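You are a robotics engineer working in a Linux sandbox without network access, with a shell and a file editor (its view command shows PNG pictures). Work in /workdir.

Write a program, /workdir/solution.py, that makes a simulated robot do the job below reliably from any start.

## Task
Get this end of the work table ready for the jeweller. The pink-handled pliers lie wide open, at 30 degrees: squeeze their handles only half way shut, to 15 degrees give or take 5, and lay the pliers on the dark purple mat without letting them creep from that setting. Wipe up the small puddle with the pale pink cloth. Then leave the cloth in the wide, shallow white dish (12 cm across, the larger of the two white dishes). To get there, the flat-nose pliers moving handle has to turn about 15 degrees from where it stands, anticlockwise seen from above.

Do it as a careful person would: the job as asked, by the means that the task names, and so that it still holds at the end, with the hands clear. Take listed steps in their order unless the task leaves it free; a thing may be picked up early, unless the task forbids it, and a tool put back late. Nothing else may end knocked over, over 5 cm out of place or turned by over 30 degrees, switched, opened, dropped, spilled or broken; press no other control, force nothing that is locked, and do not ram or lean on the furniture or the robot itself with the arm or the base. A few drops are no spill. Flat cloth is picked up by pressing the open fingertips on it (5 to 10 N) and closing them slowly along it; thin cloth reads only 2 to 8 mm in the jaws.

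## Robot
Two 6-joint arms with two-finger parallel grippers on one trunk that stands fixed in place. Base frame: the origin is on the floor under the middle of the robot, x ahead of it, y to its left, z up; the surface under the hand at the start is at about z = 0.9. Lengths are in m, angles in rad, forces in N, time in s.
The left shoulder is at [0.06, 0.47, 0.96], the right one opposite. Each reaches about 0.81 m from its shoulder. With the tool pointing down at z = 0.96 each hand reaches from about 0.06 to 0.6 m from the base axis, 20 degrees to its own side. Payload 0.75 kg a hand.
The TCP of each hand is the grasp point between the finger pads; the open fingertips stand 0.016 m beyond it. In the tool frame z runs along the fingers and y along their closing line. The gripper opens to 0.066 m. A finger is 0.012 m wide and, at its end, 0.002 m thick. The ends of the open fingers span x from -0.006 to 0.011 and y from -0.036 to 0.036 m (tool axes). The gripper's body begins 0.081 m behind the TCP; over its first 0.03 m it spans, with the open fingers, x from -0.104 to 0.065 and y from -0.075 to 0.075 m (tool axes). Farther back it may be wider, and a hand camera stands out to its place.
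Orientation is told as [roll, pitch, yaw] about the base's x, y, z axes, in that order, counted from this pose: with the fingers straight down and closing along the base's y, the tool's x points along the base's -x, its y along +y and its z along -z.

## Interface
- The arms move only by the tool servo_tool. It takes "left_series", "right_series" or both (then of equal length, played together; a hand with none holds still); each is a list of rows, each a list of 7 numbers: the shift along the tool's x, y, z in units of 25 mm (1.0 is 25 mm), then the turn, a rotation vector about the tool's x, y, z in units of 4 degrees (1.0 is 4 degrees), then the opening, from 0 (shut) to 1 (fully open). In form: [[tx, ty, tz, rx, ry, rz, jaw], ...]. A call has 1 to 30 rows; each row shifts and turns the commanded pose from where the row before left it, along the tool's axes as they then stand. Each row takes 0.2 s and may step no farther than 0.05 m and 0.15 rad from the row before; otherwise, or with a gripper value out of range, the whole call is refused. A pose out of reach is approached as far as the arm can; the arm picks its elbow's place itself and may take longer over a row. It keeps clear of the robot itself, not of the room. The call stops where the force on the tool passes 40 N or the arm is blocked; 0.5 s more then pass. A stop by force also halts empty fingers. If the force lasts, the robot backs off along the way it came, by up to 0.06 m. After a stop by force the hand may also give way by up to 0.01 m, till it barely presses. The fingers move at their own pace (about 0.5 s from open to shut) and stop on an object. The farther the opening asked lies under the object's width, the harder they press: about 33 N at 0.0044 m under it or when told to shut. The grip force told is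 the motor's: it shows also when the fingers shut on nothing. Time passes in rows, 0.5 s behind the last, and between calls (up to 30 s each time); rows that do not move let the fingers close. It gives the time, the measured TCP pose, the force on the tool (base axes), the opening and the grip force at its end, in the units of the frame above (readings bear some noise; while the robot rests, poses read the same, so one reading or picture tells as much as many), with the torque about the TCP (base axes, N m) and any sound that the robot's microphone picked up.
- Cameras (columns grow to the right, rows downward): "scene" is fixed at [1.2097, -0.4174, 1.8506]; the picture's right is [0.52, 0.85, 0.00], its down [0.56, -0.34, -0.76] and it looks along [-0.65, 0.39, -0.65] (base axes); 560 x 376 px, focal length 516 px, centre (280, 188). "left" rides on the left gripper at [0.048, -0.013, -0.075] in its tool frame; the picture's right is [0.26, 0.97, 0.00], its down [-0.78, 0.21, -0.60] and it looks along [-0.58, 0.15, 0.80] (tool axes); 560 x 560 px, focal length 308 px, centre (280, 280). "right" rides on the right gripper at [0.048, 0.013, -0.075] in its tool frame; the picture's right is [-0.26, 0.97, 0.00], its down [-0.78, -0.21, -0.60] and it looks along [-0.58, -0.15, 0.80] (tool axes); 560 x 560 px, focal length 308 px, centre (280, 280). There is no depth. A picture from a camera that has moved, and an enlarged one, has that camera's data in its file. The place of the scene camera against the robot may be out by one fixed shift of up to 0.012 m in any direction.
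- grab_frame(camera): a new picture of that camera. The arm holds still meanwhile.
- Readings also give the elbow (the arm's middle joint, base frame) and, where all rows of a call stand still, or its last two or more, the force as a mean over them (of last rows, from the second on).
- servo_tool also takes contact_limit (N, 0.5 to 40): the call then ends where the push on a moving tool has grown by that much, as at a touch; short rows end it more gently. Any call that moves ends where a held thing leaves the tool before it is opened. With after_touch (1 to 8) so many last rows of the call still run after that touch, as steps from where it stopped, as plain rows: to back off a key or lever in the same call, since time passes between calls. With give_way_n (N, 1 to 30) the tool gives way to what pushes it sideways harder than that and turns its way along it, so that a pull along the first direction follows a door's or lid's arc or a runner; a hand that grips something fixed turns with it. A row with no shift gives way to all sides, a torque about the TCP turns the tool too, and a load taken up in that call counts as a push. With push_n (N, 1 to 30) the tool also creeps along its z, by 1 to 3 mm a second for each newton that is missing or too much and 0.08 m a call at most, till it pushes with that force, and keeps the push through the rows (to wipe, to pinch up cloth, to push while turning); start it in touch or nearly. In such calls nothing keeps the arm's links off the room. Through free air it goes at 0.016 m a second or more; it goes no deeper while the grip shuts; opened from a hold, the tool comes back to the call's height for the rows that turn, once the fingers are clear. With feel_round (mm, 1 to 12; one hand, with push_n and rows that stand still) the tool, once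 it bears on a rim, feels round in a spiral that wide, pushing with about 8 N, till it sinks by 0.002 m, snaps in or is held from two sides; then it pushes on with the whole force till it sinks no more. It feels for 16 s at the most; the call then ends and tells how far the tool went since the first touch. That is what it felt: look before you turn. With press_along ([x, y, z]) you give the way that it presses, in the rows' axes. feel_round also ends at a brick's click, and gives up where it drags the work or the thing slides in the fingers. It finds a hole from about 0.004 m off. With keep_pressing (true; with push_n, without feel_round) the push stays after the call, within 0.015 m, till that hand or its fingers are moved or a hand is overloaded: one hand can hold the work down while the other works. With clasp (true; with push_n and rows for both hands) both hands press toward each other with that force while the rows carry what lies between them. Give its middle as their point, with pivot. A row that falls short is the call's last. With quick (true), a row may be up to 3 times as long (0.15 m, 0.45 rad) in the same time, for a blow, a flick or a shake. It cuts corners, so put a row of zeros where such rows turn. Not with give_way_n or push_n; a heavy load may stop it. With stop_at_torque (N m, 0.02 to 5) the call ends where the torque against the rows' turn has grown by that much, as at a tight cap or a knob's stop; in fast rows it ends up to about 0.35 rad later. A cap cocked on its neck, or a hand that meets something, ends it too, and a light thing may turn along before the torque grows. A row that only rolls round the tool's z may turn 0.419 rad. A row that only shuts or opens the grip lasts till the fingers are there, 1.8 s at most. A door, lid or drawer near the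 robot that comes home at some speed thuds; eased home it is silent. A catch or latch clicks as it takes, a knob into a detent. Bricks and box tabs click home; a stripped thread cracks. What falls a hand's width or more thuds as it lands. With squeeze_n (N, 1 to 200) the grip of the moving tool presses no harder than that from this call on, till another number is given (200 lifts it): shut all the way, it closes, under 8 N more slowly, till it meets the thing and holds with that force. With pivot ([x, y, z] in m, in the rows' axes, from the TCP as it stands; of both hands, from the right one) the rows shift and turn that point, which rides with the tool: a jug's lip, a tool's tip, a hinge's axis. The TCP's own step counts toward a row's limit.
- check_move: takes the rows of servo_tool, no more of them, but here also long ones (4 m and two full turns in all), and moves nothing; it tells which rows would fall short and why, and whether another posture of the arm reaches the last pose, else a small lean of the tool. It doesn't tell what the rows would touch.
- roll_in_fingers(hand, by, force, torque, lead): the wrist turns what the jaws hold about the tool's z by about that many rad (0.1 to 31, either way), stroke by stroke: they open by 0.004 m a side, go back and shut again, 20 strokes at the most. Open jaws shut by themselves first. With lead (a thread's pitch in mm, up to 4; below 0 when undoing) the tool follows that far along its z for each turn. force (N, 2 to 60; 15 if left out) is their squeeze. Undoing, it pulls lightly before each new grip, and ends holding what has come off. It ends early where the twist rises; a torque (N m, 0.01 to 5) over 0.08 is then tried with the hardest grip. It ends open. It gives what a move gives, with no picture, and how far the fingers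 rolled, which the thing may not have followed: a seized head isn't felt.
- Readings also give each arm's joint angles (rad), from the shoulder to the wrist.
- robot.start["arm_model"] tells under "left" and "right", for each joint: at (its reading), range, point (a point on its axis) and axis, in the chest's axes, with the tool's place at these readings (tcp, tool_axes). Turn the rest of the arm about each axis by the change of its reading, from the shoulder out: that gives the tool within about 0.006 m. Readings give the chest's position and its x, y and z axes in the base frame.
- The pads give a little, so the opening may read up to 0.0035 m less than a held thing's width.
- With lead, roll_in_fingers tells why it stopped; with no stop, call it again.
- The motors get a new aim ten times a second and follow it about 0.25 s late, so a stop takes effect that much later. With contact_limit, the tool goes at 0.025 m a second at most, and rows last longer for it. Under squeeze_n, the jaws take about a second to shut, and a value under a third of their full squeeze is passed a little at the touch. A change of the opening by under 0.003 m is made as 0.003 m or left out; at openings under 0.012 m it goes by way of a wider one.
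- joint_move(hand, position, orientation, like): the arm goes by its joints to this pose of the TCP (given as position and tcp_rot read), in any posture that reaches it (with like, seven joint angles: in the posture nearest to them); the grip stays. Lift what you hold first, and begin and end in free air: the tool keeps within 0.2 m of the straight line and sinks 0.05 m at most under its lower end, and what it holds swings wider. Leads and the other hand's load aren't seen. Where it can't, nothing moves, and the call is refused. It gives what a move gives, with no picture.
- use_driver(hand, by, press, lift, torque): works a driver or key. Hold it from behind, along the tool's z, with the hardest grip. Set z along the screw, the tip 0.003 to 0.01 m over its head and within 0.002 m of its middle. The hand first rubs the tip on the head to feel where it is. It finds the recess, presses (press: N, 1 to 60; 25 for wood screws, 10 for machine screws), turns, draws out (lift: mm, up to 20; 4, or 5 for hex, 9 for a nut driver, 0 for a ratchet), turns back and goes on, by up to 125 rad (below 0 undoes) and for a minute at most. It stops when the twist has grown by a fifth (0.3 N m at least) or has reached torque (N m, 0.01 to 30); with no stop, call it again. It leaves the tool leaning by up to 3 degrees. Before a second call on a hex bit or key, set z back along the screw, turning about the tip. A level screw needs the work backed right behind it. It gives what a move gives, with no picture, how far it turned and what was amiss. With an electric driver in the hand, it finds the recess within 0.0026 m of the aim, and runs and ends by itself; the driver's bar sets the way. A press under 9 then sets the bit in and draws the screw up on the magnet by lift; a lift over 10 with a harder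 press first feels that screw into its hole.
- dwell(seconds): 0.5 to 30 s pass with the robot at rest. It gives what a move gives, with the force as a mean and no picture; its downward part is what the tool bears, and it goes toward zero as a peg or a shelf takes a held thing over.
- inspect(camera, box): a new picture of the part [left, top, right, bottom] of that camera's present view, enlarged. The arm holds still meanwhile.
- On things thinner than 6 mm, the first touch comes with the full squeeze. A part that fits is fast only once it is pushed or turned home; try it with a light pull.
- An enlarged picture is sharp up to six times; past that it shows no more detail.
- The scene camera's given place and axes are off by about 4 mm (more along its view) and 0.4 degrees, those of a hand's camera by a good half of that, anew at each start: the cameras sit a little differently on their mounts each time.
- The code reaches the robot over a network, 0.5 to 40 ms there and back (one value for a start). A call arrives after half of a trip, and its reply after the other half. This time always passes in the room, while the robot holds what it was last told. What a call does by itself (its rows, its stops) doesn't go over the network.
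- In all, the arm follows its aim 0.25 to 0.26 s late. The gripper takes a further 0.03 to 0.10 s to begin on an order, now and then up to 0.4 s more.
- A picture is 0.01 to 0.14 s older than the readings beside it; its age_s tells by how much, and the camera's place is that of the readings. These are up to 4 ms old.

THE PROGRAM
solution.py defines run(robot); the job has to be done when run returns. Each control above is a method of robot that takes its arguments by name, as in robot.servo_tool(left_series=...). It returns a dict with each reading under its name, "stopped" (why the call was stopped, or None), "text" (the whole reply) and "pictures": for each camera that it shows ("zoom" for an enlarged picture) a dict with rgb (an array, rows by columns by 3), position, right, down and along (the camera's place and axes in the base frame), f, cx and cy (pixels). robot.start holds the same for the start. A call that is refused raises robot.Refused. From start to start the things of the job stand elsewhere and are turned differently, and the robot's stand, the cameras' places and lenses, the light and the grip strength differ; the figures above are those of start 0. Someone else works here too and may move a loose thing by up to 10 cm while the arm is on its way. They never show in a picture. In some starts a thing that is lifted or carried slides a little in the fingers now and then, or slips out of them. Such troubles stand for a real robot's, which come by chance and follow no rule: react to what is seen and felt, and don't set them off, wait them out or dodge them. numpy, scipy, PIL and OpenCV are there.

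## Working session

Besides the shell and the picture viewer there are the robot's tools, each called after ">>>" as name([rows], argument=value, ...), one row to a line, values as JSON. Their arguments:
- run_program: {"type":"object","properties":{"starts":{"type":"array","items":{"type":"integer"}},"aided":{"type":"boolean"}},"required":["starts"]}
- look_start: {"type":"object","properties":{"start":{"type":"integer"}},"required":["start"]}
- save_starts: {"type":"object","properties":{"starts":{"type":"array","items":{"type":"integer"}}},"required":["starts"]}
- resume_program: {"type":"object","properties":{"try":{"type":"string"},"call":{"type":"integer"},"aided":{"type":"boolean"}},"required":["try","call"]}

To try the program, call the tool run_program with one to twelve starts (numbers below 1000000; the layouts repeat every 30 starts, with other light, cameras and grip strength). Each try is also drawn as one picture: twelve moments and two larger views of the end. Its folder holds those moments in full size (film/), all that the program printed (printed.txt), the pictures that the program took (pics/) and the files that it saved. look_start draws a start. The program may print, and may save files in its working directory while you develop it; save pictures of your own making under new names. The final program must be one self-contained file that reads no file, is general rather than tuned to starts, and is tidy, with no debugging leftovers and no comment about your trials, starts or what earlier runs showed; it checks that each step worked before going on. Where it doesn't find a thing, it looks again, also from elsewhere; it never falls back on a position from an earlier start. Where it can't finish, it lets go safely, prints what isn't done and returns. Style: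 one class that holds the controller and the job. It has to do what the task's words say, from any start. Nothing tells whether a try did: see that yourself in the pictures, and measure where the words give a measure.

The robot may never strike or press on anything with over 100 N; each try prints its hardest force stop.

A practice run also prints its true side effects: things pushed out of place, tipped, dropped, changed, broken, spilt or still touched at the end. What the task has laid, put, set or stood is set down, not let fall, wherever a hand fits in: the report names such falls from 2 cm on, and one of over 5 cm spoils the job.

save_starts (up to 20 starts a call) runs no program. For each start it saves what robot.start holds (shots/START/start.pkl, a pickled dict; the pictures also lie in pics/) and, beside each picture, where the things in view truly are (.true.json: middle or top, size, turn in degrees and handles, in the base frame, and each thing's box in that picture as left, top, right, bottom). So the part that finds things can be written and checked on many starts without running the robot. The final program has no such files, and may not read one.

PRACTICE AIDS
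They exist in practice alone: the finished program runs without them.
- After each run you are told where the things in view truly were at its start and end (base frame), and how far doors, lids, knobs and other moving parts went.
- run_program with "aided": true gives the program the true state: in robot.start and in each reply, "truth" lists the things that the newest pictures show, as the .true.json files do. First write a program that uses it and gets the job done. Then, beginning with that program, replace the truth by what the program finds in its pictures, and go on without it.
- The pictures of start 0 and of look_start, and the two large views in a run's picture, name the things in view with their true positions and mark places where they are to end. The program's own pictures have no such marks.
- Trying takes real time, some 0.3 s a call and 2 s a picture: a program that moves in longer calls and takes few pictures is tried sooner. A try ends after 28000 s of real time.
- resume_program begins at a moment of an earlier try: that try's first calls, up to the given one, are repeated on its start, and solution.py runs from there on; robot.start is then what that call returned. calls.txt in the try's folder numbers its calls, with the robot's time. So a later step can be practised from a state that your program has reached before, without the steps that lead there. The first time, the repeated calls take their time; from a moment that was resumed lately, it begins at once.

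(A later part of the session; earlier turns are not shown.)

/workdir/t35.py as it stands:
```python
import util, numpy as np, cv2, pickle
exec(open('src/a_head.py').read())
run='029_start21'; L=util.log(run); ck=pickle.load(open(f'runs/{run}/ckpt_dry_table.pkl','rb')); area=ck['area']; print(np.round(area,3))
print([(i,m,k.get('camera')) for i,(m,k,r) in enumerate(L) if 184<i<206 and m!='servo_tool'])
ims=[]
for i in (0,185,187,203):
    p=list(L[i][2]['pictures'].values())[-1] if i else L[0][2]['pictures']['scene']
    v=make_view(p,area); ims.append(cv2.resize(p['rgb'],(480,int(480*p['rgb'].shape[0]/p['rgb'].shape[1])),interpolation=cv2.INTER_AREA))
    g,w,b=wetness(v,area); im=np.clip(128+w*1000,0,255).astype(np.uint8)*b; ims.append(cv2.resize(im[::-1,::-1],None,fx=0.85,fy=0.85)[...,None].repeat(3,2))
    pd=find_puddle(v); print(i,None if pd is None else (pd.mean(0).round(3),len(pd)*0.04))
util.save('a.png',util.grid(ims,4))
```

View /workdir/v/a.png

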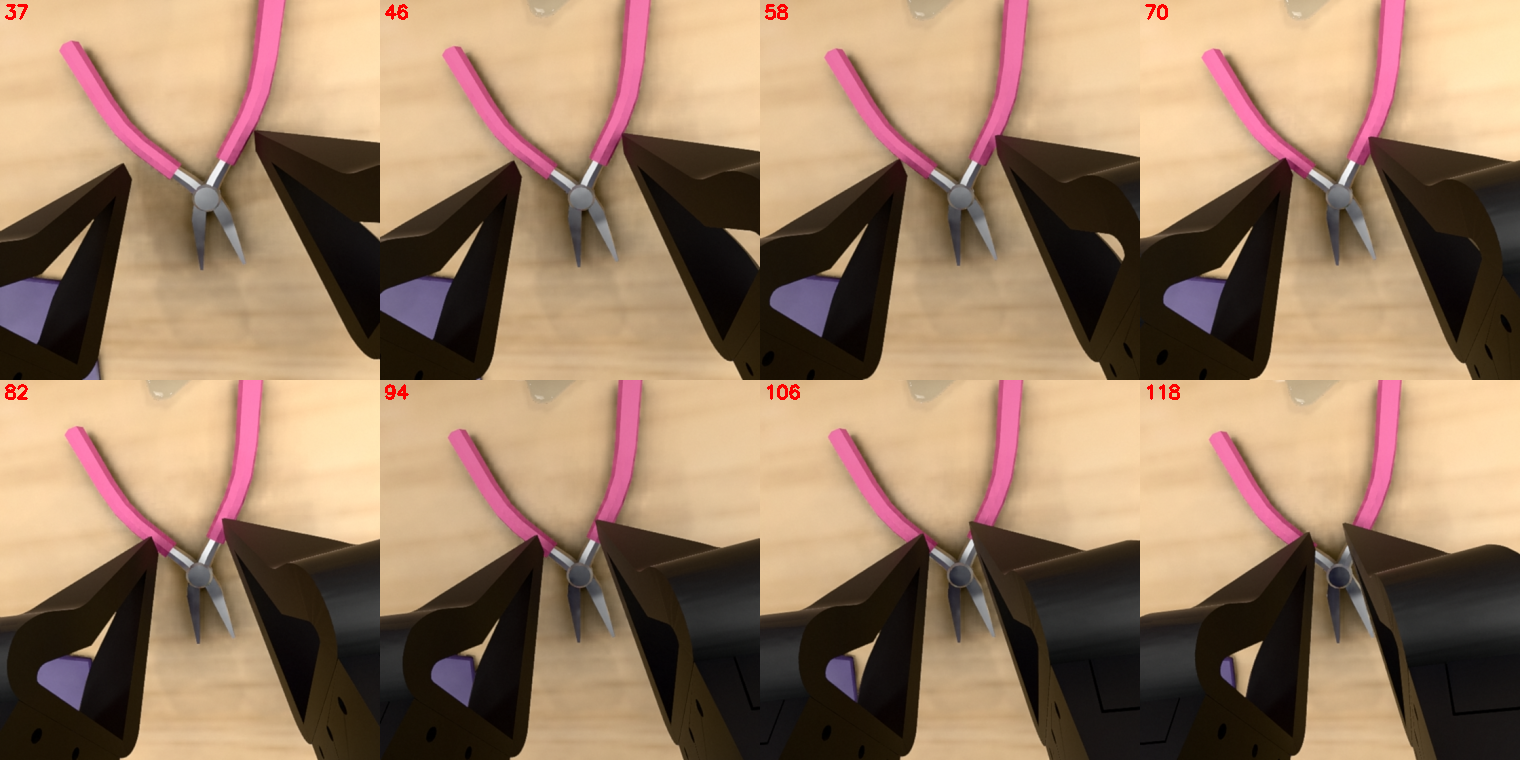

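```bash
cd /workdir && sed -i 's/for i in (0,185,187,203)/for i in (0,186,188,203)/' t35.py && python3 t35.py | tail -4
```

```text
0 (array([0.499, 0.035, 0.9  ]), 16.44)
186 None
188 None
203 (array([0.51 , 0.024, 0.9  ]), 17.28)
```

View /workdir/v/a.png

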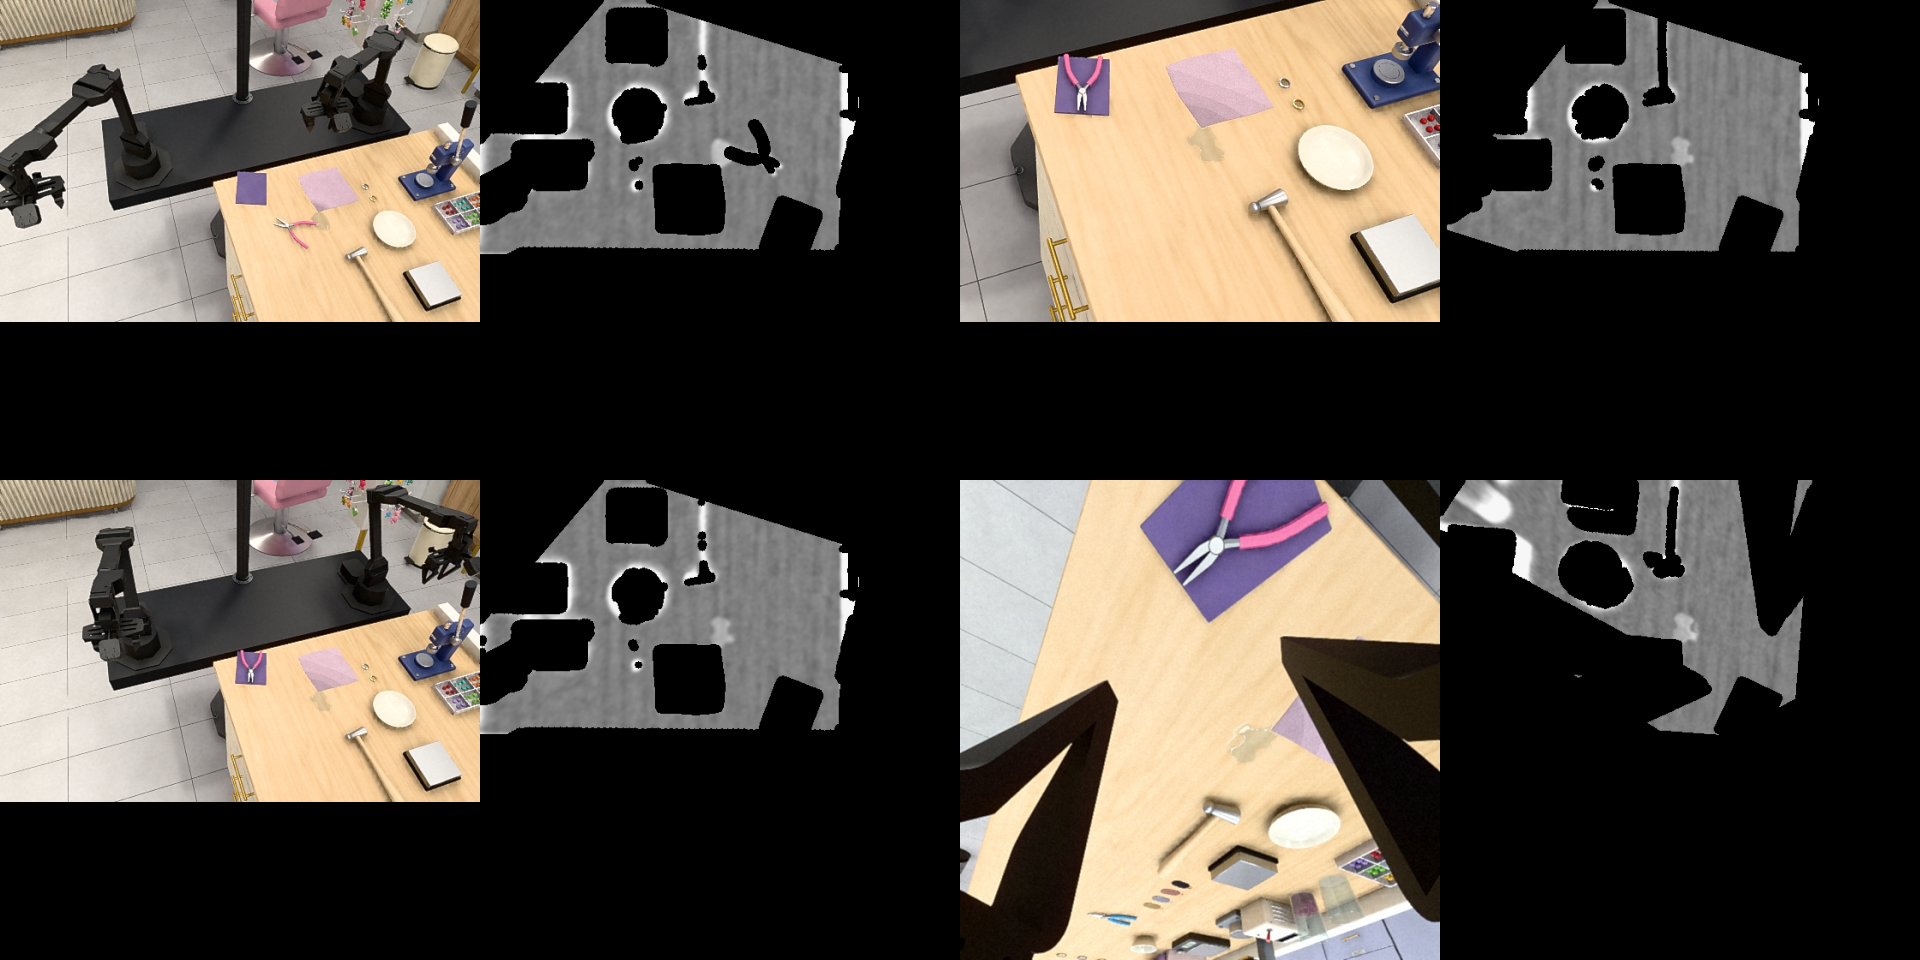

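```bash
cd /workdir && wc -l src/*.py && cat src/a_head.py
```

```text
  603 src/a_head.py
  411 src/b_core.py
  263 src/c_pliers.py
  181 src/d_cloth.py
   55 src/dev.py
   64 src/e_job.py
 1577 total
"""Half shut the pliers and lay them on the mat, wipe up the puddle, leave the cloth in the dish.

All places are kept in the frame of a table map made from the scene camera. The hands' cameras are
matched to that map, which tells how far each hand truly stands from where its motors say it is.
"""
import heapq

import cv2
import numpy as np
from scipy import ndimage
from scipy.spatial.transform import Rotation

TABLE = 0.9
AREA = (0.2, 0.86, -0.56, 0.6)          # the part of the table plane that is searched: x and y limits
MARGIN = 0.04                           # how far beyond the table's edge it reaches
MIDDLE = np.array([0.47, 0.0, TABLE])   # the middle of what the hands reach
REACH = (0.7, 0.36)                     # no hand can work on the table beyond this x or y
UP = np.array([0.0, 0.0, 1.0])
WOOD = np.array([215.0, 185.0, 140.0], np.float32)   # every picture is balanced to this wood colour

# The robot.
HANDS = ('left', 'right')
DOWN = np.diag([-1.0, 1.0, -1.0])
OPENING = 0.066
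JAW_STEP = 0.0031                       # the least change of the opening that the fingers follow
TIP = 0.016                             # fingertips beyond the TCP
PAD = np.array([0.002, 0.0, 0.011])     # middle of the part of the pads that meets a grip lying on the table
PAD_EDGE = np.array([0.008, 0.0, 0.012])   # its edge on the camera's side
STRETCH = 0.59                          # shoulder to wrist, at most
# Balls (x, y, z, radius) that hold the gripper, in the tool's frame.
HAND_BALLS = np.array([[0, 0.045, -0.105, 0.04], [0, -0.045, -0.105, 0.04], [0.035, 0.04, -0.095, 0.033],
                       [0.035, -0.04, -0.095, 0.033], [-0.075, 0, -0.105, 0.035], [-0.06, 0, -0.145, 0.035],
                       [0.008, 0.04, -0.05, 0.028], [0.008, -0.04, -0.05, 0.028], [0, 0, -0.155, 0.045]])

# The pliers: the middle line of one grip when they are shut, from the pivot toward the grip's end.
GRIP_LINE = np.array([[18.5, 8.4], [30.0, 13.8], [44.0, 19.3], [58.0, 21.4], [87.6, 22.2]]) / 1000
GRIP_HALF_WIDTH = 0.0043
HOLD = np.array([0.0447, 0.016, 0.232])   # the middle of a grip's bend, and the bearing at which it lies between the pads
PLIERS_HALF_HEIGHT = 0.005
HALF_SHUT = np.radians(15)
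LEEWAY = np.radians(3.2)                # of the five degrees allowed, what may be used up as seen by a camera
CARRY = 0.033                           # how high over the table they are carried

MAT = np.array([0.13, 0.10, 0.004])
CLOTH = 0.147
HANG = 0.125                            # height of the fingertips at which the pinched cloth hangs clear of the dish
DROPS = 10                              # so many wet points, 2 mm apart, are no more than a drop or two
DISH_RADIUS, DISH_HEIGHT = 0.061, 0.021

# The ring press, from the foot of its ram: its blue boxes (base, column, head) and rods of balls that hold all of it.
PRESS_BOXES = np.array([[[-0.05, -0.055, 0], [0.05, 0.1, 0.018]], [[-0.018, 0.052, 0], [0.018, 0.092, 0.185]],
                        [[-0.019, -0.02, 0.125], [0.019, 0.09, 0.185]]])
PRESS_RODS = np.array([[[0, 0.072, 0.02, 0.028], [0, 0.072, 0.165, 0.028]], [[0, 0, 0.02, 0.03], [0, 0, 0.165, 0.028]],
                       [[0.03, 0.025, 0.162, 0.012], [0.03, -0.063, 0.405, 0.016]]])


def other(hand):
    return HANDS[1 - HANDS.index(hand)]


def turn(vector):
    return Rotation.from_rotvec(vector).as_matrix()


def rotvec(matrix):
    return Rotation.from_matrix(matrix).as_rotvec()


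def wrap(angle):
    return (angle + np.pi) % (2 * np.pi) - np.pi


def heading(angle):
    return np.array([np.cos(angle), np.sin(angle), 0.0])


def bearing(vector):
    return float(np.arctan2(vector[1], vector[0]))


def unit(vector):
    return vector / (np.linalg.norm(vector, axis=-1, keepdims=True) + 1e-12)


def at_height(point, z):
    return np.array([point[0], point[1], z])


def aim(yaw, lean=0.0, toward=0.0):
    """Tool axes: pointing down and turned by yaw, then with the fingertips swung toward a bearing."""
    return turn(lean * heading(toward - np.pi / 2)) @ turn(yaw * UP) @ DOWN


def swing_and_yaw(axes):
    """The lean (a level rotation vector) and the yaw that make up these tool axes."""
    side = np.cross(-UP, axes[:, 2])
    swing = unit(side) * np.arctan2(np.linalg.norm(side), -axes[2, 2])
    return swing, bearing(-(turn(-swing) @ axes)[:, 0])


def project(view, points):
    """Pixel coordinates (pixel middles are whole numbers) and depth of points in a view."""
    local = (np.asarray(points, float) - view['position']) @ view['axes']
    depth = local[..., 2]
    return local[..., :2] / np.maximum(depth, 1e-3)[..., None] * view['f'] + view['centre'], depth


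def onto_plane(view, pixels, z):
    """Where the rays of these pixels meet the level plane at height z."""
    flat = (np.asarray(pixels, float) - view['centre']) / view['f']
    rays = np.concatenate([flat, np.ones_like(flat[..., :1])], -1) @ view['axes'].T
    return view['position'] + rays * ((z - view['position'][2]) / np.minimum(rays[..., 2:], -1e-3))


def plane_grid(limits, cell, z):
    xs, ys = np.arange(limits[0], limits[1], cell), np.arange(limits[2], limits[3], cell)
    x, y = np.meshgrid(xs, ys, indexing='ij')
    return np.stack([x, y, np.full_like(x, z)], -1)


def around(point, reach):
    return (point[0] - reach, point[0] + reach, point[1] - reach, point[1] + reach)


def from_above(view, grid, steepness=0.3):
    """The view resampled on a level grid, and where that is really seen (not hidden by the black robot)."""
    pixels, depth = project(view, grid)
    height, width = view['image'].shape[:2]
    u, v = (np.clip(pixels[..., k], -9, 2000).astype(np.float32) for k in (0, 1))
    seen = (depth > 0.02) & (u > 1) & (u < width - 2) & (v > 1) & (v < height - 2)
    seen &= cv2.remap(view['hidden'], u, v, cv2.INTER_NEAREST) == 0
    seen &= unit(view['position'] - grid)[..., 2] > steepness
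    return cv2.remap(view['image'], u, v, cv2.INTER_LINEAR) * seen[..., None], seen


def blur(values, sigma, mask=None):
    """Gaussian blur; with a mask, the mean of the masked values only."""
    values = values.astype(np.float32)
    if mask is None:
        return cv2.GaussianBlur(values, (0, 0), sigma)
    weight = mask.astype(np.float32)
    total = cv2.GaussianBlur(weight, (0, 0), sigma) + 1e-6
    if values.ndim == 3:
        weight, total = weight[..., None], total[..., None]
    return cv2.GaussianBlur(values * weight, (0, 0), sigma) / total


def grow(mask, cells):
    """Widen a mask by so many cells, or narrow it if the number is negative."""
    disc = cv2.getStructuringElement(cv2.MORPH_ELLIPSE, (2 * abs(cells) + 1,) * 2)
    return (cv2.dilate if cells > 0 else cv2.erode)(mask.astype(np.uint8), disc) > 0


def pattern(image, seen):
    """The fine pattern of a picture of the table, free of its brightness and contrast."""
    r, g, b = cv2.split(np.log(image + 8))
    layers = cv2.merge([(r + g + b) / 3, 2 * (r - b), 2 * g - r - b])
    band = blur(layers, 1.5, seen) - blur(layers, 4.5, seen)
    strength = np.sqrt(blur((band ** 2).sum(2), 6, seen) + 0.006 ** 2)
    return band * (seen / strength)[..., None].astype(np.float32)


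def grip_lines(pliers):
    """The middle lines of the two grips for pliers given as (x, y, z, bearing of the grips, opening)."""
    lines = []
    for side in (1, -1):
        line = np.c_[GRIP_LINE * [1, side], np.zeros(len(GRIP_LINE))]
        lines.append(pliers[:3] + line @ turn((pliers[3] + side * pliers[4] / 2) * UP).T)
    return lines


def tube(line):
    """An eight-sided tube as thick as a grip along a level line, as a list of convex pieces."""
    angles = np.arange(8)[:, None] * np.pi / 4 + np.pi / 8
    wide, high = np.array([GRIP_HALF_WIDTH, PLIERS_HALF_HEIGHT]) / np.cos(np.pi / 8)
    across = np.cross(UP, unit(np.gradient(line, axis=0)))
    rings = [p + wide * np.cos(angles) * a + high * np.sin(angles) * UP for p, a in zip(line, across)]
    return [np.vstack(pair) for pair in zip(rings, rings[1:])]


def grip_solids(pliers):
    return [piece for line in grip_lines(pliers) for piece in tube(line)]


def shank_solids(pliers):
    return [piece for line in grip_lines(pliers) for piece in tube(np.array([pliers[:3], line[0]]))]


def outline(view, solids, corner, shape):
    """How much of each pixel in a window of the view these convex solids cover."""
    canvas = np.zeros((shape[0] * 3, shape[1] * 3), np.uint8)
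    for solid in solids:
        pixels = np.clip((project(view, solid)[0] - corner) * 3 + 1, -9000, 9000)
        cv2.fillConvexPoly(canvas, cv2.convexHull(np.round(pixels * 16).astype(np.int32)), 255, cv2.LINE_8, 4)
    return cv2.resize(canvas, shape[::-1], interpolation=cv2.INTER_AREA).astype(np.float32) / 255


def fit_outline(view, cover, seen, solids_of, guess, spread, blurs):
    """Adjust the parameters of a shape till its outline matches a soft mask; gives them and the overlap."""
    pixels = project(view, np.vstack(solids_of(guess)))[0]
    margin = int(4 * blurs[0] + 6)
    low = np.clip(pixels.min(0) - margin, 0, cover.shape[::-1]).astype(int)
    high = np.clip(pixels.max(0) + margin, 0, cover.shape[::-1]).astype(int)
    if (high - low).min() < 12:
        return guess, 0.0
    cover, seen = (a[low[1]:high[1], low[0]:high[0]] for a in (cover, seen))
    nudges = np.diag(spread) / 15
    state = np.array(guess, float)

    def drawn(parameters):
        return outline(view, solids_of(parameters), low, cover.shape) * seen

    for sigma in blurs:
        for _ in range(3):
            miss = blur(cover * seen - drawn(state), sigma).ravel()
            slopes = np.stack([blur(drawn(state + d) - drawn(state - d), sigma).ravel() * 7.5 for d in nudges], 1)
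            step = np.linalg.solve(slopes.T @ slopes + 0.3 * np.eye(len(state)),
                                   slopes.T @ miss - 0.3 * (state - guess) / spread)
            state += np.clip(step, -1, 1) * spread
    model = drawn(state)
    near = grow(model > 0.3, 4) & seen
    return state, float(np.minimum(model, cover)[near].sum() / (np.maximum(model, cover)[near].sum() + 20))


def make_view(picture, area=AREA):
    """A picture with its camera, balanced on the wood's colour, and the part of the table plane to search in it."""
    axes = np.stack([picture[name] for name in ('right', 'down', 'along')], 1)
    view = {'position': np.array(picture['position'], float), 'axes': turn(rotvec(axes)), 'f': picture['f'],
            'centre': np.array([picture['cx'], picture['cy']]) - 0.5, 'area': area}
    image = cv2.GaussianBlur(picture['rgb'].astype(np.float32), (0, 0), 0.7)
    rows, columns = np.mgrid[0:image.shape[0]:4, 0:image.shape[1]:4]
    x, y, _ = np.moveaxis(onto_plane(view, np.stack([columns, rows], -1), TABLE), -1, 0)
    colours = image[::4, ::4][(x > area[0]) & (x < area[1]) & (y > area[2]) & (y < area[3])]
    r, g, b = colours.T
    woody = colours[(r > 1.13 * b) & (g > 1.09 * b) & (r > 0.98 * g) & (r > 90)]
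    if len(woody) > 100:
        # A bright picture cuts off the red of wood and cloth; there it is reckoned from the green.
        wood, uncut = np.median(woody, 0), woody[woody[:, 0] < 248]
        redness = np.median(uncut[:, 0] / uncut[:, 1]) if len(uncut) > 100 else WOOD[0] / WOOD[1]
        r, g, b = cv2.split(image)
        cut = (r > 250) & ((g < 243) | (b < 0.85 * g) | (wood[1] > 238))
        image[cut, 0] = np.maximum(r, redness * g)[cut]
        image *= WOOD / [wood[0] if wood[0] < 248 else max(wood[0], redness * wood[1]), wood[1], wood[2]]
    view['image'] = image
    view['hidden'] = grow(grow(image.max(2) < 58, -1), 5).astype(np.uint8)
    return view


def pinkness(image):
    """Red over green, as on the grips; red things with no blue in them don't count."""
    r, g, b = cv2.split(image)
    return np.where(b > 0.9 * g, r - g, np.minimum(r - g, 35))


def find_pliers(view, base=TABLE, guess=None):
    """The pliers in a view, or None: their pose (x, y, z, bearing of the grips, opening), how much farther off
    they are by their size than the view's pose says, how well they fit and what share of them shows."""
    z = base + PLIERS_HALF_HEIGHT
    if guess is None:
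        cell, half = 0.002, 50
        grid = plane_grid(view['area'], cell, z)
        image, seen = from_above(view, grid)
        pink = np.clip((pinkness(image) - 50) / 30, 0, 1)
        evidence = np.pad((pink - 0.3) * seen, half).astype(np.float32)
        best = 25
        for opening in np.radians([0, 10, 20, 30]):
            for angle in np.radians(np.arange(0, 360, 8)):
                shape = np.zeros((2 * half + 1,) * 2, np.float32)
                for line in grip_lines(np.array([0, 0, 0, angle, opening])):
                    cv2.polylines(shape, [np.round(line[:, 1::-1] / cell + half).astype(np.int32)], False, 1, 3)
                _, score, _, (j, i) = cv2.minMaxLoc(cv2.matchTemplate(evidence, shape, cv2.TM_CCORR))
                if score > best:
                    best, guess = score, np.r_[grid[i, j], angle, opening]
        if guess is None:
            return None
    pink = pinkness(view['image'])
    covered = outline(view, grip_solids(guess), np.zeros(2), pink.shape) > 0.5
    if covered.sum() < 20:
        return None
    level = max(np.percentile(pink[grow(covered, 4)], 90), 70)
    cover = np.clip((pink - (level + 30) / 2) / (0.6 * (level - 30)) + 0.5, 0, 1)
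    sight = guess[:3] - view['position']
    per_mm = view['f'] / np.linalg.norm(sight) / 1000

    def pliers_of(state):
        return np.r_[view['position'] + (at_height(state, z) - view['position']) * state[2], state[3:]]

    state, seen = np.r_[guess[:2], 1.0, guess[3:]], view['hidden'] == 0
    for blurs in ([max(1.0, 3 * per_mm), max(0.8, 1.5 * per_mm)], [max(0.7, 0.7 * per_mm)]):
        state, overlap = fit_outline(view, cover, seen, lambda s: grip_solids(pliers_of(s)), state,
                                     np.array([0.006, 0.006, 0.04, 0.15, 0.15]), blurs)
        # Seen from the jaws' side, the steel shanks hide the near ends of the grips.
        if (pliers_of(state)[:3] - view['position']) @ heading(state[3]) > 0:
            seen = seen & (outline(view, shank_solids(pliers_of(state)), np.zeros(2), pink.shape) < 0.5)
    pixels = project(view, np.vstack([np.linspace(line[:-1], line[1:], 5).reshape(-1, 3)
                                      for line in grip_lines(pliers_of(state))]))[0]
    shown = ndimage.map_coordinates((view['hidden'] == 0).astype(float), pixels.T[::-1], order=0).reshape(2, -1)
    if overlap < 0.62 or shown.mean(1).min() < 0.2 or not -0.12 < state[4] < 0.65 or abs(state[2] - 1) > 0.2:
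        return None
    return {'pose': np.r_[state[:2], z, state[3:]], 'scale': state[2], 'overlap': overlap, 'shown': shown.mean()}


def shifted(view, rotation, shift):
    return dict(view, axes=turn(rotation) @ view['axes'], position=view['position'] + shift)
< truncated lines 313-324 >
... * 0.8
    total, likeness = np.zeros(6), 0.0
    finest = float(np.clip(height / 130, 0.0011, 0.002))
    for cell, rounds in ((0.004, 7), ((0.004 * finest) ** 0.5, 5), (finest, 4)):
        grid = plane_grid(around(middle, 1.15 * height + search), cell, TABLE)
        chart, charted = np.zeros(grid.shape, np.float32), np.zeros(grid.shape[:2], bool)
        for scene in scene_views:
            image, seen = flat(scene)
            chart[seen] = image[seen]
            charted |= seen
        charted &= grow(chart[..., 0] - chart[..., 2] > 45, int(0.02 / cell))
        known = pattern(chart, charted)
        known_slopes = np.gradient(known, cell, axis=(0, 1))
        smooth = dict(view, image=blur(view['image'], 0.35 * cell * view['f'] / height))
        if cell == 0.004:
            span = int(search / cell)
            scores = cv2.matchTemplate(np.pad(known, ((span, span), (span, span), (0, 0))),
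                                       pattern(*flat(smooth)), cv2.TM_CCORR)
            total[3:5] = (np.array(np.unravel_index(scores.argmax(), scores.shape)) - span) * cell
        for _ in range(rounds):
            smooth = shifted(dict(prior, image=smooth['image']), total[:3], total[3:])
            image, seen = flat(smooth)
            both = grow(seen & charted, -3)
            if both.sum() < 200:
                return prior, 0.0
            own = pattern(image, seen)
            agree, own_power, known_power = cv2.split(blur(
                cv2.merge([(own * known).sum(2), (own ** 2).sum(2), (known ** 2).sum(2)]), 7, both))
            likeness = np.clip(agree / np.sqrt(own_power * known_power + 1e-6), 0, 1)[both]
            rays = grid[both] - smooth['position']
            weight = likeness * unit(rays)[:, 2] ** 2
            # How a seen point slides on the table as the camera turns and shifts.
            moves = np.stack([np.cross(axis, rays) for axis in np.eye(3)]
                             + [np.broadcast_to(axis, rays.shape) for axis in np.eye(3)], -1)
            slides = moves[:, :2] - (rays[:, :2] / rays[:, 2:])[..., None] * moves[:, 2:]
            slopes = np.stack([(a + b)[both] / 2 for a, b in zip(np.gradient(own, cell, axis=(0, 1)), known_slopes)], -1)
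            jacobian = ((slopes @ slides) * weight[:, None, None]).reshape(-1, 6)
            miss = ((own - known)[both] * weight[:, None]).ravel()
            pull = np.array([300.0] * 3 + [3000.0] * 3)
            total += 1.3 * np.linalg.solve(jacobian.T @ jacobian + np.diag(pull), jacobian.T @ miss - pull * total)
    return shifted(prior, total[:3], total[3:]), float(np.average(likeness, weights=unit(rays)[:, 2] ** 4))


def mount_error(view, width):
    """How far a hand's camera (posed in the tool's frame) is from its given place, told by the open fingertips."""
    rows, columns = np.nonzero(view['image'].max(2) < 95)
    dark = np.c_[columns, rows]
    slopes, misses = [], []
    for side in (-1, 1):
        tip = np.array([0.008, side * (width / 2 + 0.0013), 0.015])
        expected = project(view, tip)[0]
        slope = (project(view, tip + 0.001 * np.eye(3))[0] - expected).T
        near = dark[np.linalg.norm(dark - expected, axis=1) < 30]
        if len(near) < 100:
            return None
        found = near[np.argsort(near @ slope @ [1, 0, 1])[-20:]].mean(0)
        if np.linalg.norm(found - expected) > 22:
            return None
        slopes.append(slope)
        misses.append(found - expected)
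    return -np.linalg.lstsq(np.vstack(slopes), np.concatenate(misses), rcond=None)[0] / 1000


def span_across_grips(opening, along):
    """How wide the pliers are across their grips, so far behind the pivot."""
    line = grip_lines(np.array([0, 0, 0, 0, opening]))[0]
    edge = line + GRIP_HALF_WIDTH * np.cross(UP, unit(np.gradient(line, axis=0)))
    return 2 * float(np.interp(along, edge[:, 0], edge[:, 1]))


def box(low, high):
    return np.array([[x, y, z] for x in (low[0], high[0]) for y in (low[1], high[1]) for z in (low[2], high[2])])


def blobs(mask):
    """The connected parts of a mask, the largest first."""
    labels, count = ndimage.label(mask)
    sizes = ndimage.sum(mask, labels, range(1, count + 1))
    return [labels == index + 1 for index in np.argsort(sizes)[::-1][:8]]


def tints(image):
    """Red over green and blue over green, which shade leaves nearly alone."""
    r, g, b = cv2.split(image + 4)
    return r / g, b / g


def cloth_colour(image):
    red, blue = tints(image)
    return (red > 1.07) & (red < 1.4) & (blue > 0.94) & (blue < 1.03 * red) & (image[..., 1] > 60)


def spread_out(view, mask, z, cell=0.002):
    """A mask of a view laid on the level plane at height z, cleared of specks; also its grid and what is seen."""
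    grid = plane_grid(view['area'], cell, z)
    flat, seen = from_above(dict(view, image=cv2.merge([mask.astype(np.float32)] * 3)), grid)
    return grow(grow(flat[..., 0] > 0.5, -2), 2), grid, seen


def blurs_for(view, point):
    per_mm = view['f'] / np.linalg.norm(view['position'] - point) / 1000
    return [max(1.5, 5 * per_mm), max(0.8, 1.5 * per_mm)]


def find_mat(view, guess=None):
    """The mat as (x, y, z of its top, bearing of its long side), or None. With a guess, a part of it is enough."""
    red, blue = tints(view['image'])
    sure = (blue > 1.22) & (blue > 1.08 * red) & (red > 1.0)
    purple = np.clip((blue - 1.03) / 0.3 + 0.5, 0, 1) * grow(sure, 3)
    flat, grid, _ = spread_out(view, sure, TABLE + MAT[2])
    parts = blobs(grow(grow(flat, 6), -6))
    share = parts[0].sum() * 0.002 ** 2 / (MAT[0] * MAT[1]) if parts else 0.0
    if not (0.6 if guess is None else 0.2) < share < 1.5:
        return None
    (x, y), _, angle = cv2.minAreaRect(grid[parts[0]][:, :2].astype(np.float32))
    if guess is None:
        starts = [[x, y, np.radians(angle + quarter)] for quarter in (0, 90)]
    else:
        starts = [guess[[0, 1, 3]]] + [[x, y, guess[3] + turned] for turned in (0, 0.6, -0.6)]
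    blurs = blurs_for(view, [x, y, TABLE])
    steel = (purple < 0.5) & (red - blue < 0.1) & grow(sure, int(2 * blurs[0]))
    seen = (view['hidden'] == 0) & ~grow(pinkness(view['image']) > 60, 2) & ~steel
    slab = box(-MAT / 2, MAT / 2)
    best, mat = 0.75, None
    for state in np.array(starts):
        for sigmas in ([1.5 * blurs[0]], blurs):
            state, overlap = fit_outline(view, purple, seen,
                                         lambda s: [at_height(s, TABLE + MAT[2] / 2) + slab @ turn(s[2] * UP).T],
                                         state, np.array([0.012, 0.012, 0.15]), sigmas)
        fit = np.array([state[0], state[1], TABLE + MAT[2], state[2]])
        score = overlap * (inside_mat(fit, grid[parts[0]]) > -0.004).mean()
        if score > best:
            best, mat = score + 0.02, fit
        if best > 0.95:
            break
    return mat


def find_cloth(view, base=TABLE):
    """The cloth in a view, or None: its middle, its outline on the table and what share of its edge shows."""
    mask, z = cloth_colour(view['image']), base
    for _ in range(2):
        flat, grid, seen = spread_out(view, mask, z)
        parts = blobs(grow(grow(flat, 6), -6))
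        if not parts or parts[0].sum() * 0.002 ** 2 < 0.07 * CLOTH ** 2:
            return None
        hull = cv2.convexHull(grid[parts[0]][:, :2].astype(np.float32))
        moments = cv2.moments(hull)
        # The less table it covers, the higher it is heaped.
        z = base + 0.025 * np.clip(1.3 - 1.5 * moments['m00'] / CLOTH ** 2, 0, 1)
    edge = grow(parts[0], 3) & ~parts[0]
    return {'middle': np.array([moments['m10'] / moments['m00'], moments['m01'] / moments['m00'], base]),
            'outline': hull[:, 0], 'shown': seen[edge].mean(), 'height': 2 * (z - base)}


def cloth_overlap(view, cloth):
    """How well a view agrees with the outline that the cloth had in an earlier one."""
    flat, grid, seen = spread_out(dict(view, area=around(cloth['middle'], 0.14)), cloth_colour(view['image']),
                                  cloth['middle'][2] + cloth['height'] / 2)
    seen &= (grid[..., 0] > view['area'][0] + MARGIN) & (grid[..., 1] > view['area'][2] + MARGIN)
    corners = np.round((cloth['outline'] - grid[0, 0, :2])[:, ::-1] / 0.002).astype(np.int32)
    expected = cv2.fillConvexPoly(np.zeros(flat.shape, np.uint8), corners, 1) > 0
    return (flat & expected & seen).sum() / (((flat | expected) & seen).sum() + 1)


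def wetness(view, limits):
    """Points of the table, how much darker and less yellow than the wood round them they look, and which are bare.
    The grain, which is darker and more yellow, cancels out."""
    grid = plane_grid(limits, 0.002, TABLE)
    image, seen = from_above(view, grid)
    red, blue = tints(image)
    woody = seen & (red > 1.03) & (red < 1.3) & (blue > 0.66) & (blue < 0.92)
    glints = seen & (image[..., 1] > WOOD[1]) & (red < 1.1) & (blue > 0.8) & (blue < 1.02)
    glints &= ~grow(grow(glints & ~woody, -4), 8)
    bare = grow(woody | glints, -4)
    level = np.log(blue) - 0.4 * np.log(image[..., 1] + 4)
    dry = bare & ~grow(level - blur(level, 20, bare) > 0.03, 2)
    return grid, blur(np.minimum(level - blur(level, 12, dry), 0.12), 1.0, bare) * bare, bare


def find_puddle(view):
    """The points of the table that the puddle covers, or None. Unlike a shadow, it has dry wood round most of it."""
    near, far, right, left = view['area']
    grid, wet, bare = wetness(view, (near + 0.05, min(far, REACH[0]), right + 0.05, min(left, REACH[1])))
    best, points = 0.38, None
    for part in blobs(grow(grow(grow(wet > 0.045, 3), -8), 5)):
        dry = (bare & (wet < 0.03))[grow(part, 7) & ~grow(part, 3)].mean()
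        area = part.sum() * 0.002 ** 2
        score = dry * min(1.0, area / 0.0018) ** 2 * (area < 0.008) * ((wet[part] > 0.04) & (wet[part] < 0.119)).mean()
        if score > best:
            best, points = score, grid[part]
    return points


def find_drops(view, middle):
    """The points that are still wet round a place on the table; None if the place doesn't show well."""
    grid, wet, bare = wetness(view, around(middle, 0.15))
    distance = np.linalg.norm(grid - middle, axis=-1)
    if bare[distance < 0.04].mean() < 0.85:
        return None
    return grid[grow(grow(wet > 0.045, -1), 1) & (distance < 0.08)]


def dish_solid(x, y, scale=1.0):
    ring = np.array([heading(angle) for angle in np.arange(24) * np.pi / 12]) * DISH_RADIUS * scale
    return [x, y, TABLE] + np.vstack([ring + DISH_HEIGHT * UP, 0.65 * ring])


def find_dish(view, near=None):
    """The middle of the wide white dish's bottom, or None. The cloth may hide all but its rim."""
    red, blue = tints(view['image'])
    white = (red < 1.09) & (blue > 0.85) & (blue < 1.08) & (view['image'][..., 1] > 70)
    view = dict(view, hidden=view['hidden'] | grow(grow(cloth_colour(view['image']), -2), 6))
    flat, grid, seen = spread_out(view, white, TABLE + DISH_HEIGHT, 0.002)
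    radii = np.hypot(*np.mgrid[-42:43, -42:43]) * 0.002 / DISH_RADIUS
    rim, outside = (cv2.filter2D(np.where(flat, 1.0, -1.0) * seen, -1, ring / ring.sum(), borderType=cv2.BORDER_CONSTANT)
                    for ring in (abs(radii - 0.8) < 0.15, abs(radii - 1.22) < 0.12))
    scores = (rim - outside) * (rim > 0.15) * (grid[..., 0] < REACH[0] + 0.03)
    if near is not None:
        scores *= np.linalg.norm((grid - near)[..., :2], axis=-1) < 0.125
    best, dish = 0.88, None
    for _ in range(3):
        spot = grid[np.unravel_index(scores.argmax(), scores.shape)]
        if scores.max() < 0.6:
            break
        scores *= np.linalg.norm(grid - spot, axis=-1) > 0.06
        state, overlap = fit_outline(view, white.astype(np.float32), view['hidden'] == 0, lambda s: [dish_solid(*s)],
                                     np.r_[spot[:2], 1.0], np.array([0.01, 0.01, 0.06]), blurs_for(view, spot))
        if overlap > best and abs(state[2] - 1) < 0.12 and np.linalg.norm(state[:2] - spot[:2]) < 0.015:
            best, dish = overlap, np.array([state[0], state[1], TABLE + 0.004])
    return dish


def cloth_in_dish(view, dish):
    """Whether the cloth shows in the dish, with hardly any of it hanging over the rim."""
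    cloth = find_cloth(view, dish[2])
    if cloth is None or np.linalg.norm(cloth['middle'] - dish) > 0.035:
        return False
    solid = dish_solid(*dish[:2], 1.1)
    room = outline(view, [np.vstack([solid, solid[24:] + 0.06 * UP])], np.zeros(2), view['hidden'].shape) > 0.5
    parts = [part for part in blobs(grow(grow(cloth_colour(view['image']), -1), 1)) if (part & room).any()]
    return bool(parts) and room[np.any(parts, axis=0)].mean() > 0.92


def find_press(view):
    """The foot of the ram of the blue press, the one tall thing near the work, which stands square; or None."""
    red, blue = tints(view['image'])
    cover = ((blue > 1.45 * red) & (red < 1.0)).astype(np.float32)
    inner = np.vstack([box(*np.linspace(low, high, 7)[[k, -1 - k]]) for low, high in PRESS_BOXES for k in (1, 2)])
    spots = plane_grid(view['area'], 0.008, TABLE).reshape(-1, 1, 3)
    pixels, depth = project(view, spots + inner)
    u, v = (np.clip(pixels[..., k], -9, 2000).astype(np.float32) for k in (0, 1))
    scores = (cv2.remap(blur(cover, 2), u, v, cv2.INTER_LINEAR) * (depth > 0.05)).mean(1)
    if scores.max() < 0.42:
        return None
    spot = spots[scores.argmax(), 0]
    state, overlap = fit_outline(view, cover, (cover > 0) | (view['hidden'] == 0) & (abs(red - blue) > 0.15),
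                                 lambda s: [at_height(s, TABLE) + box(*limits) for limits in PRESS_BOXES],
                                 spot[:2], np.array([0.012, 0.012]), blurs_for(view, spot))
    return at_height(state, TABLE) if overlap > 0.55 else None


def find_table(view):
    """The area to search, cut back to the table's near edge and its right end, with a margin for what overhangs."""
    red, blue = tints(view['image'])
    flat, grid, _ = spread_out(view, (red > 1.07) & (blue < 0.84), TABLE, 0.004)
    x, y, _ = grid[blobs(flat)[0]].T
    return x.min() - MARGIN, AREA[1], y.min() - MARGIN, AREA[3]


def find_room(view, shoulders):
    """A bare place for the heaped cloth that both arms reach as easily as may be."""
    red, blue = tints(view['image'])
    bare, grid, _ = spread_out(view, (red > 1.03) & (blue > 0.66) & (blue < 0.88) | grow(cloth_colour(view['image']), 3),
                               TABLE)
    room = ndimage.distance_transform_edt(np.pad(bare, 1))[1:-1, 1:-1] * 0.002
    cost = np.max([np.linalg.norm(grid - shoulder, axis=-1) for shoulder in shoulders], 0) + 4 * np.maximum(0.08 - room, 0)
    return grid[np.unravel_index(cost.argmin(), cost.shape)]


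def inside_mat(mat, points):
    """How far points lie inside the mat's edge (below zero: outside)."""
    local = (np.asarray(points)[..., :3] - mat[:3]) @ turn(mat[3] * UP)
    return (MAT[:2] / 2 - np.abs(local[..., :2])).min(-1)


def pliers_middle(pliers):
    return pliers[:3] + 0.022 * heading(pliers[3])
```

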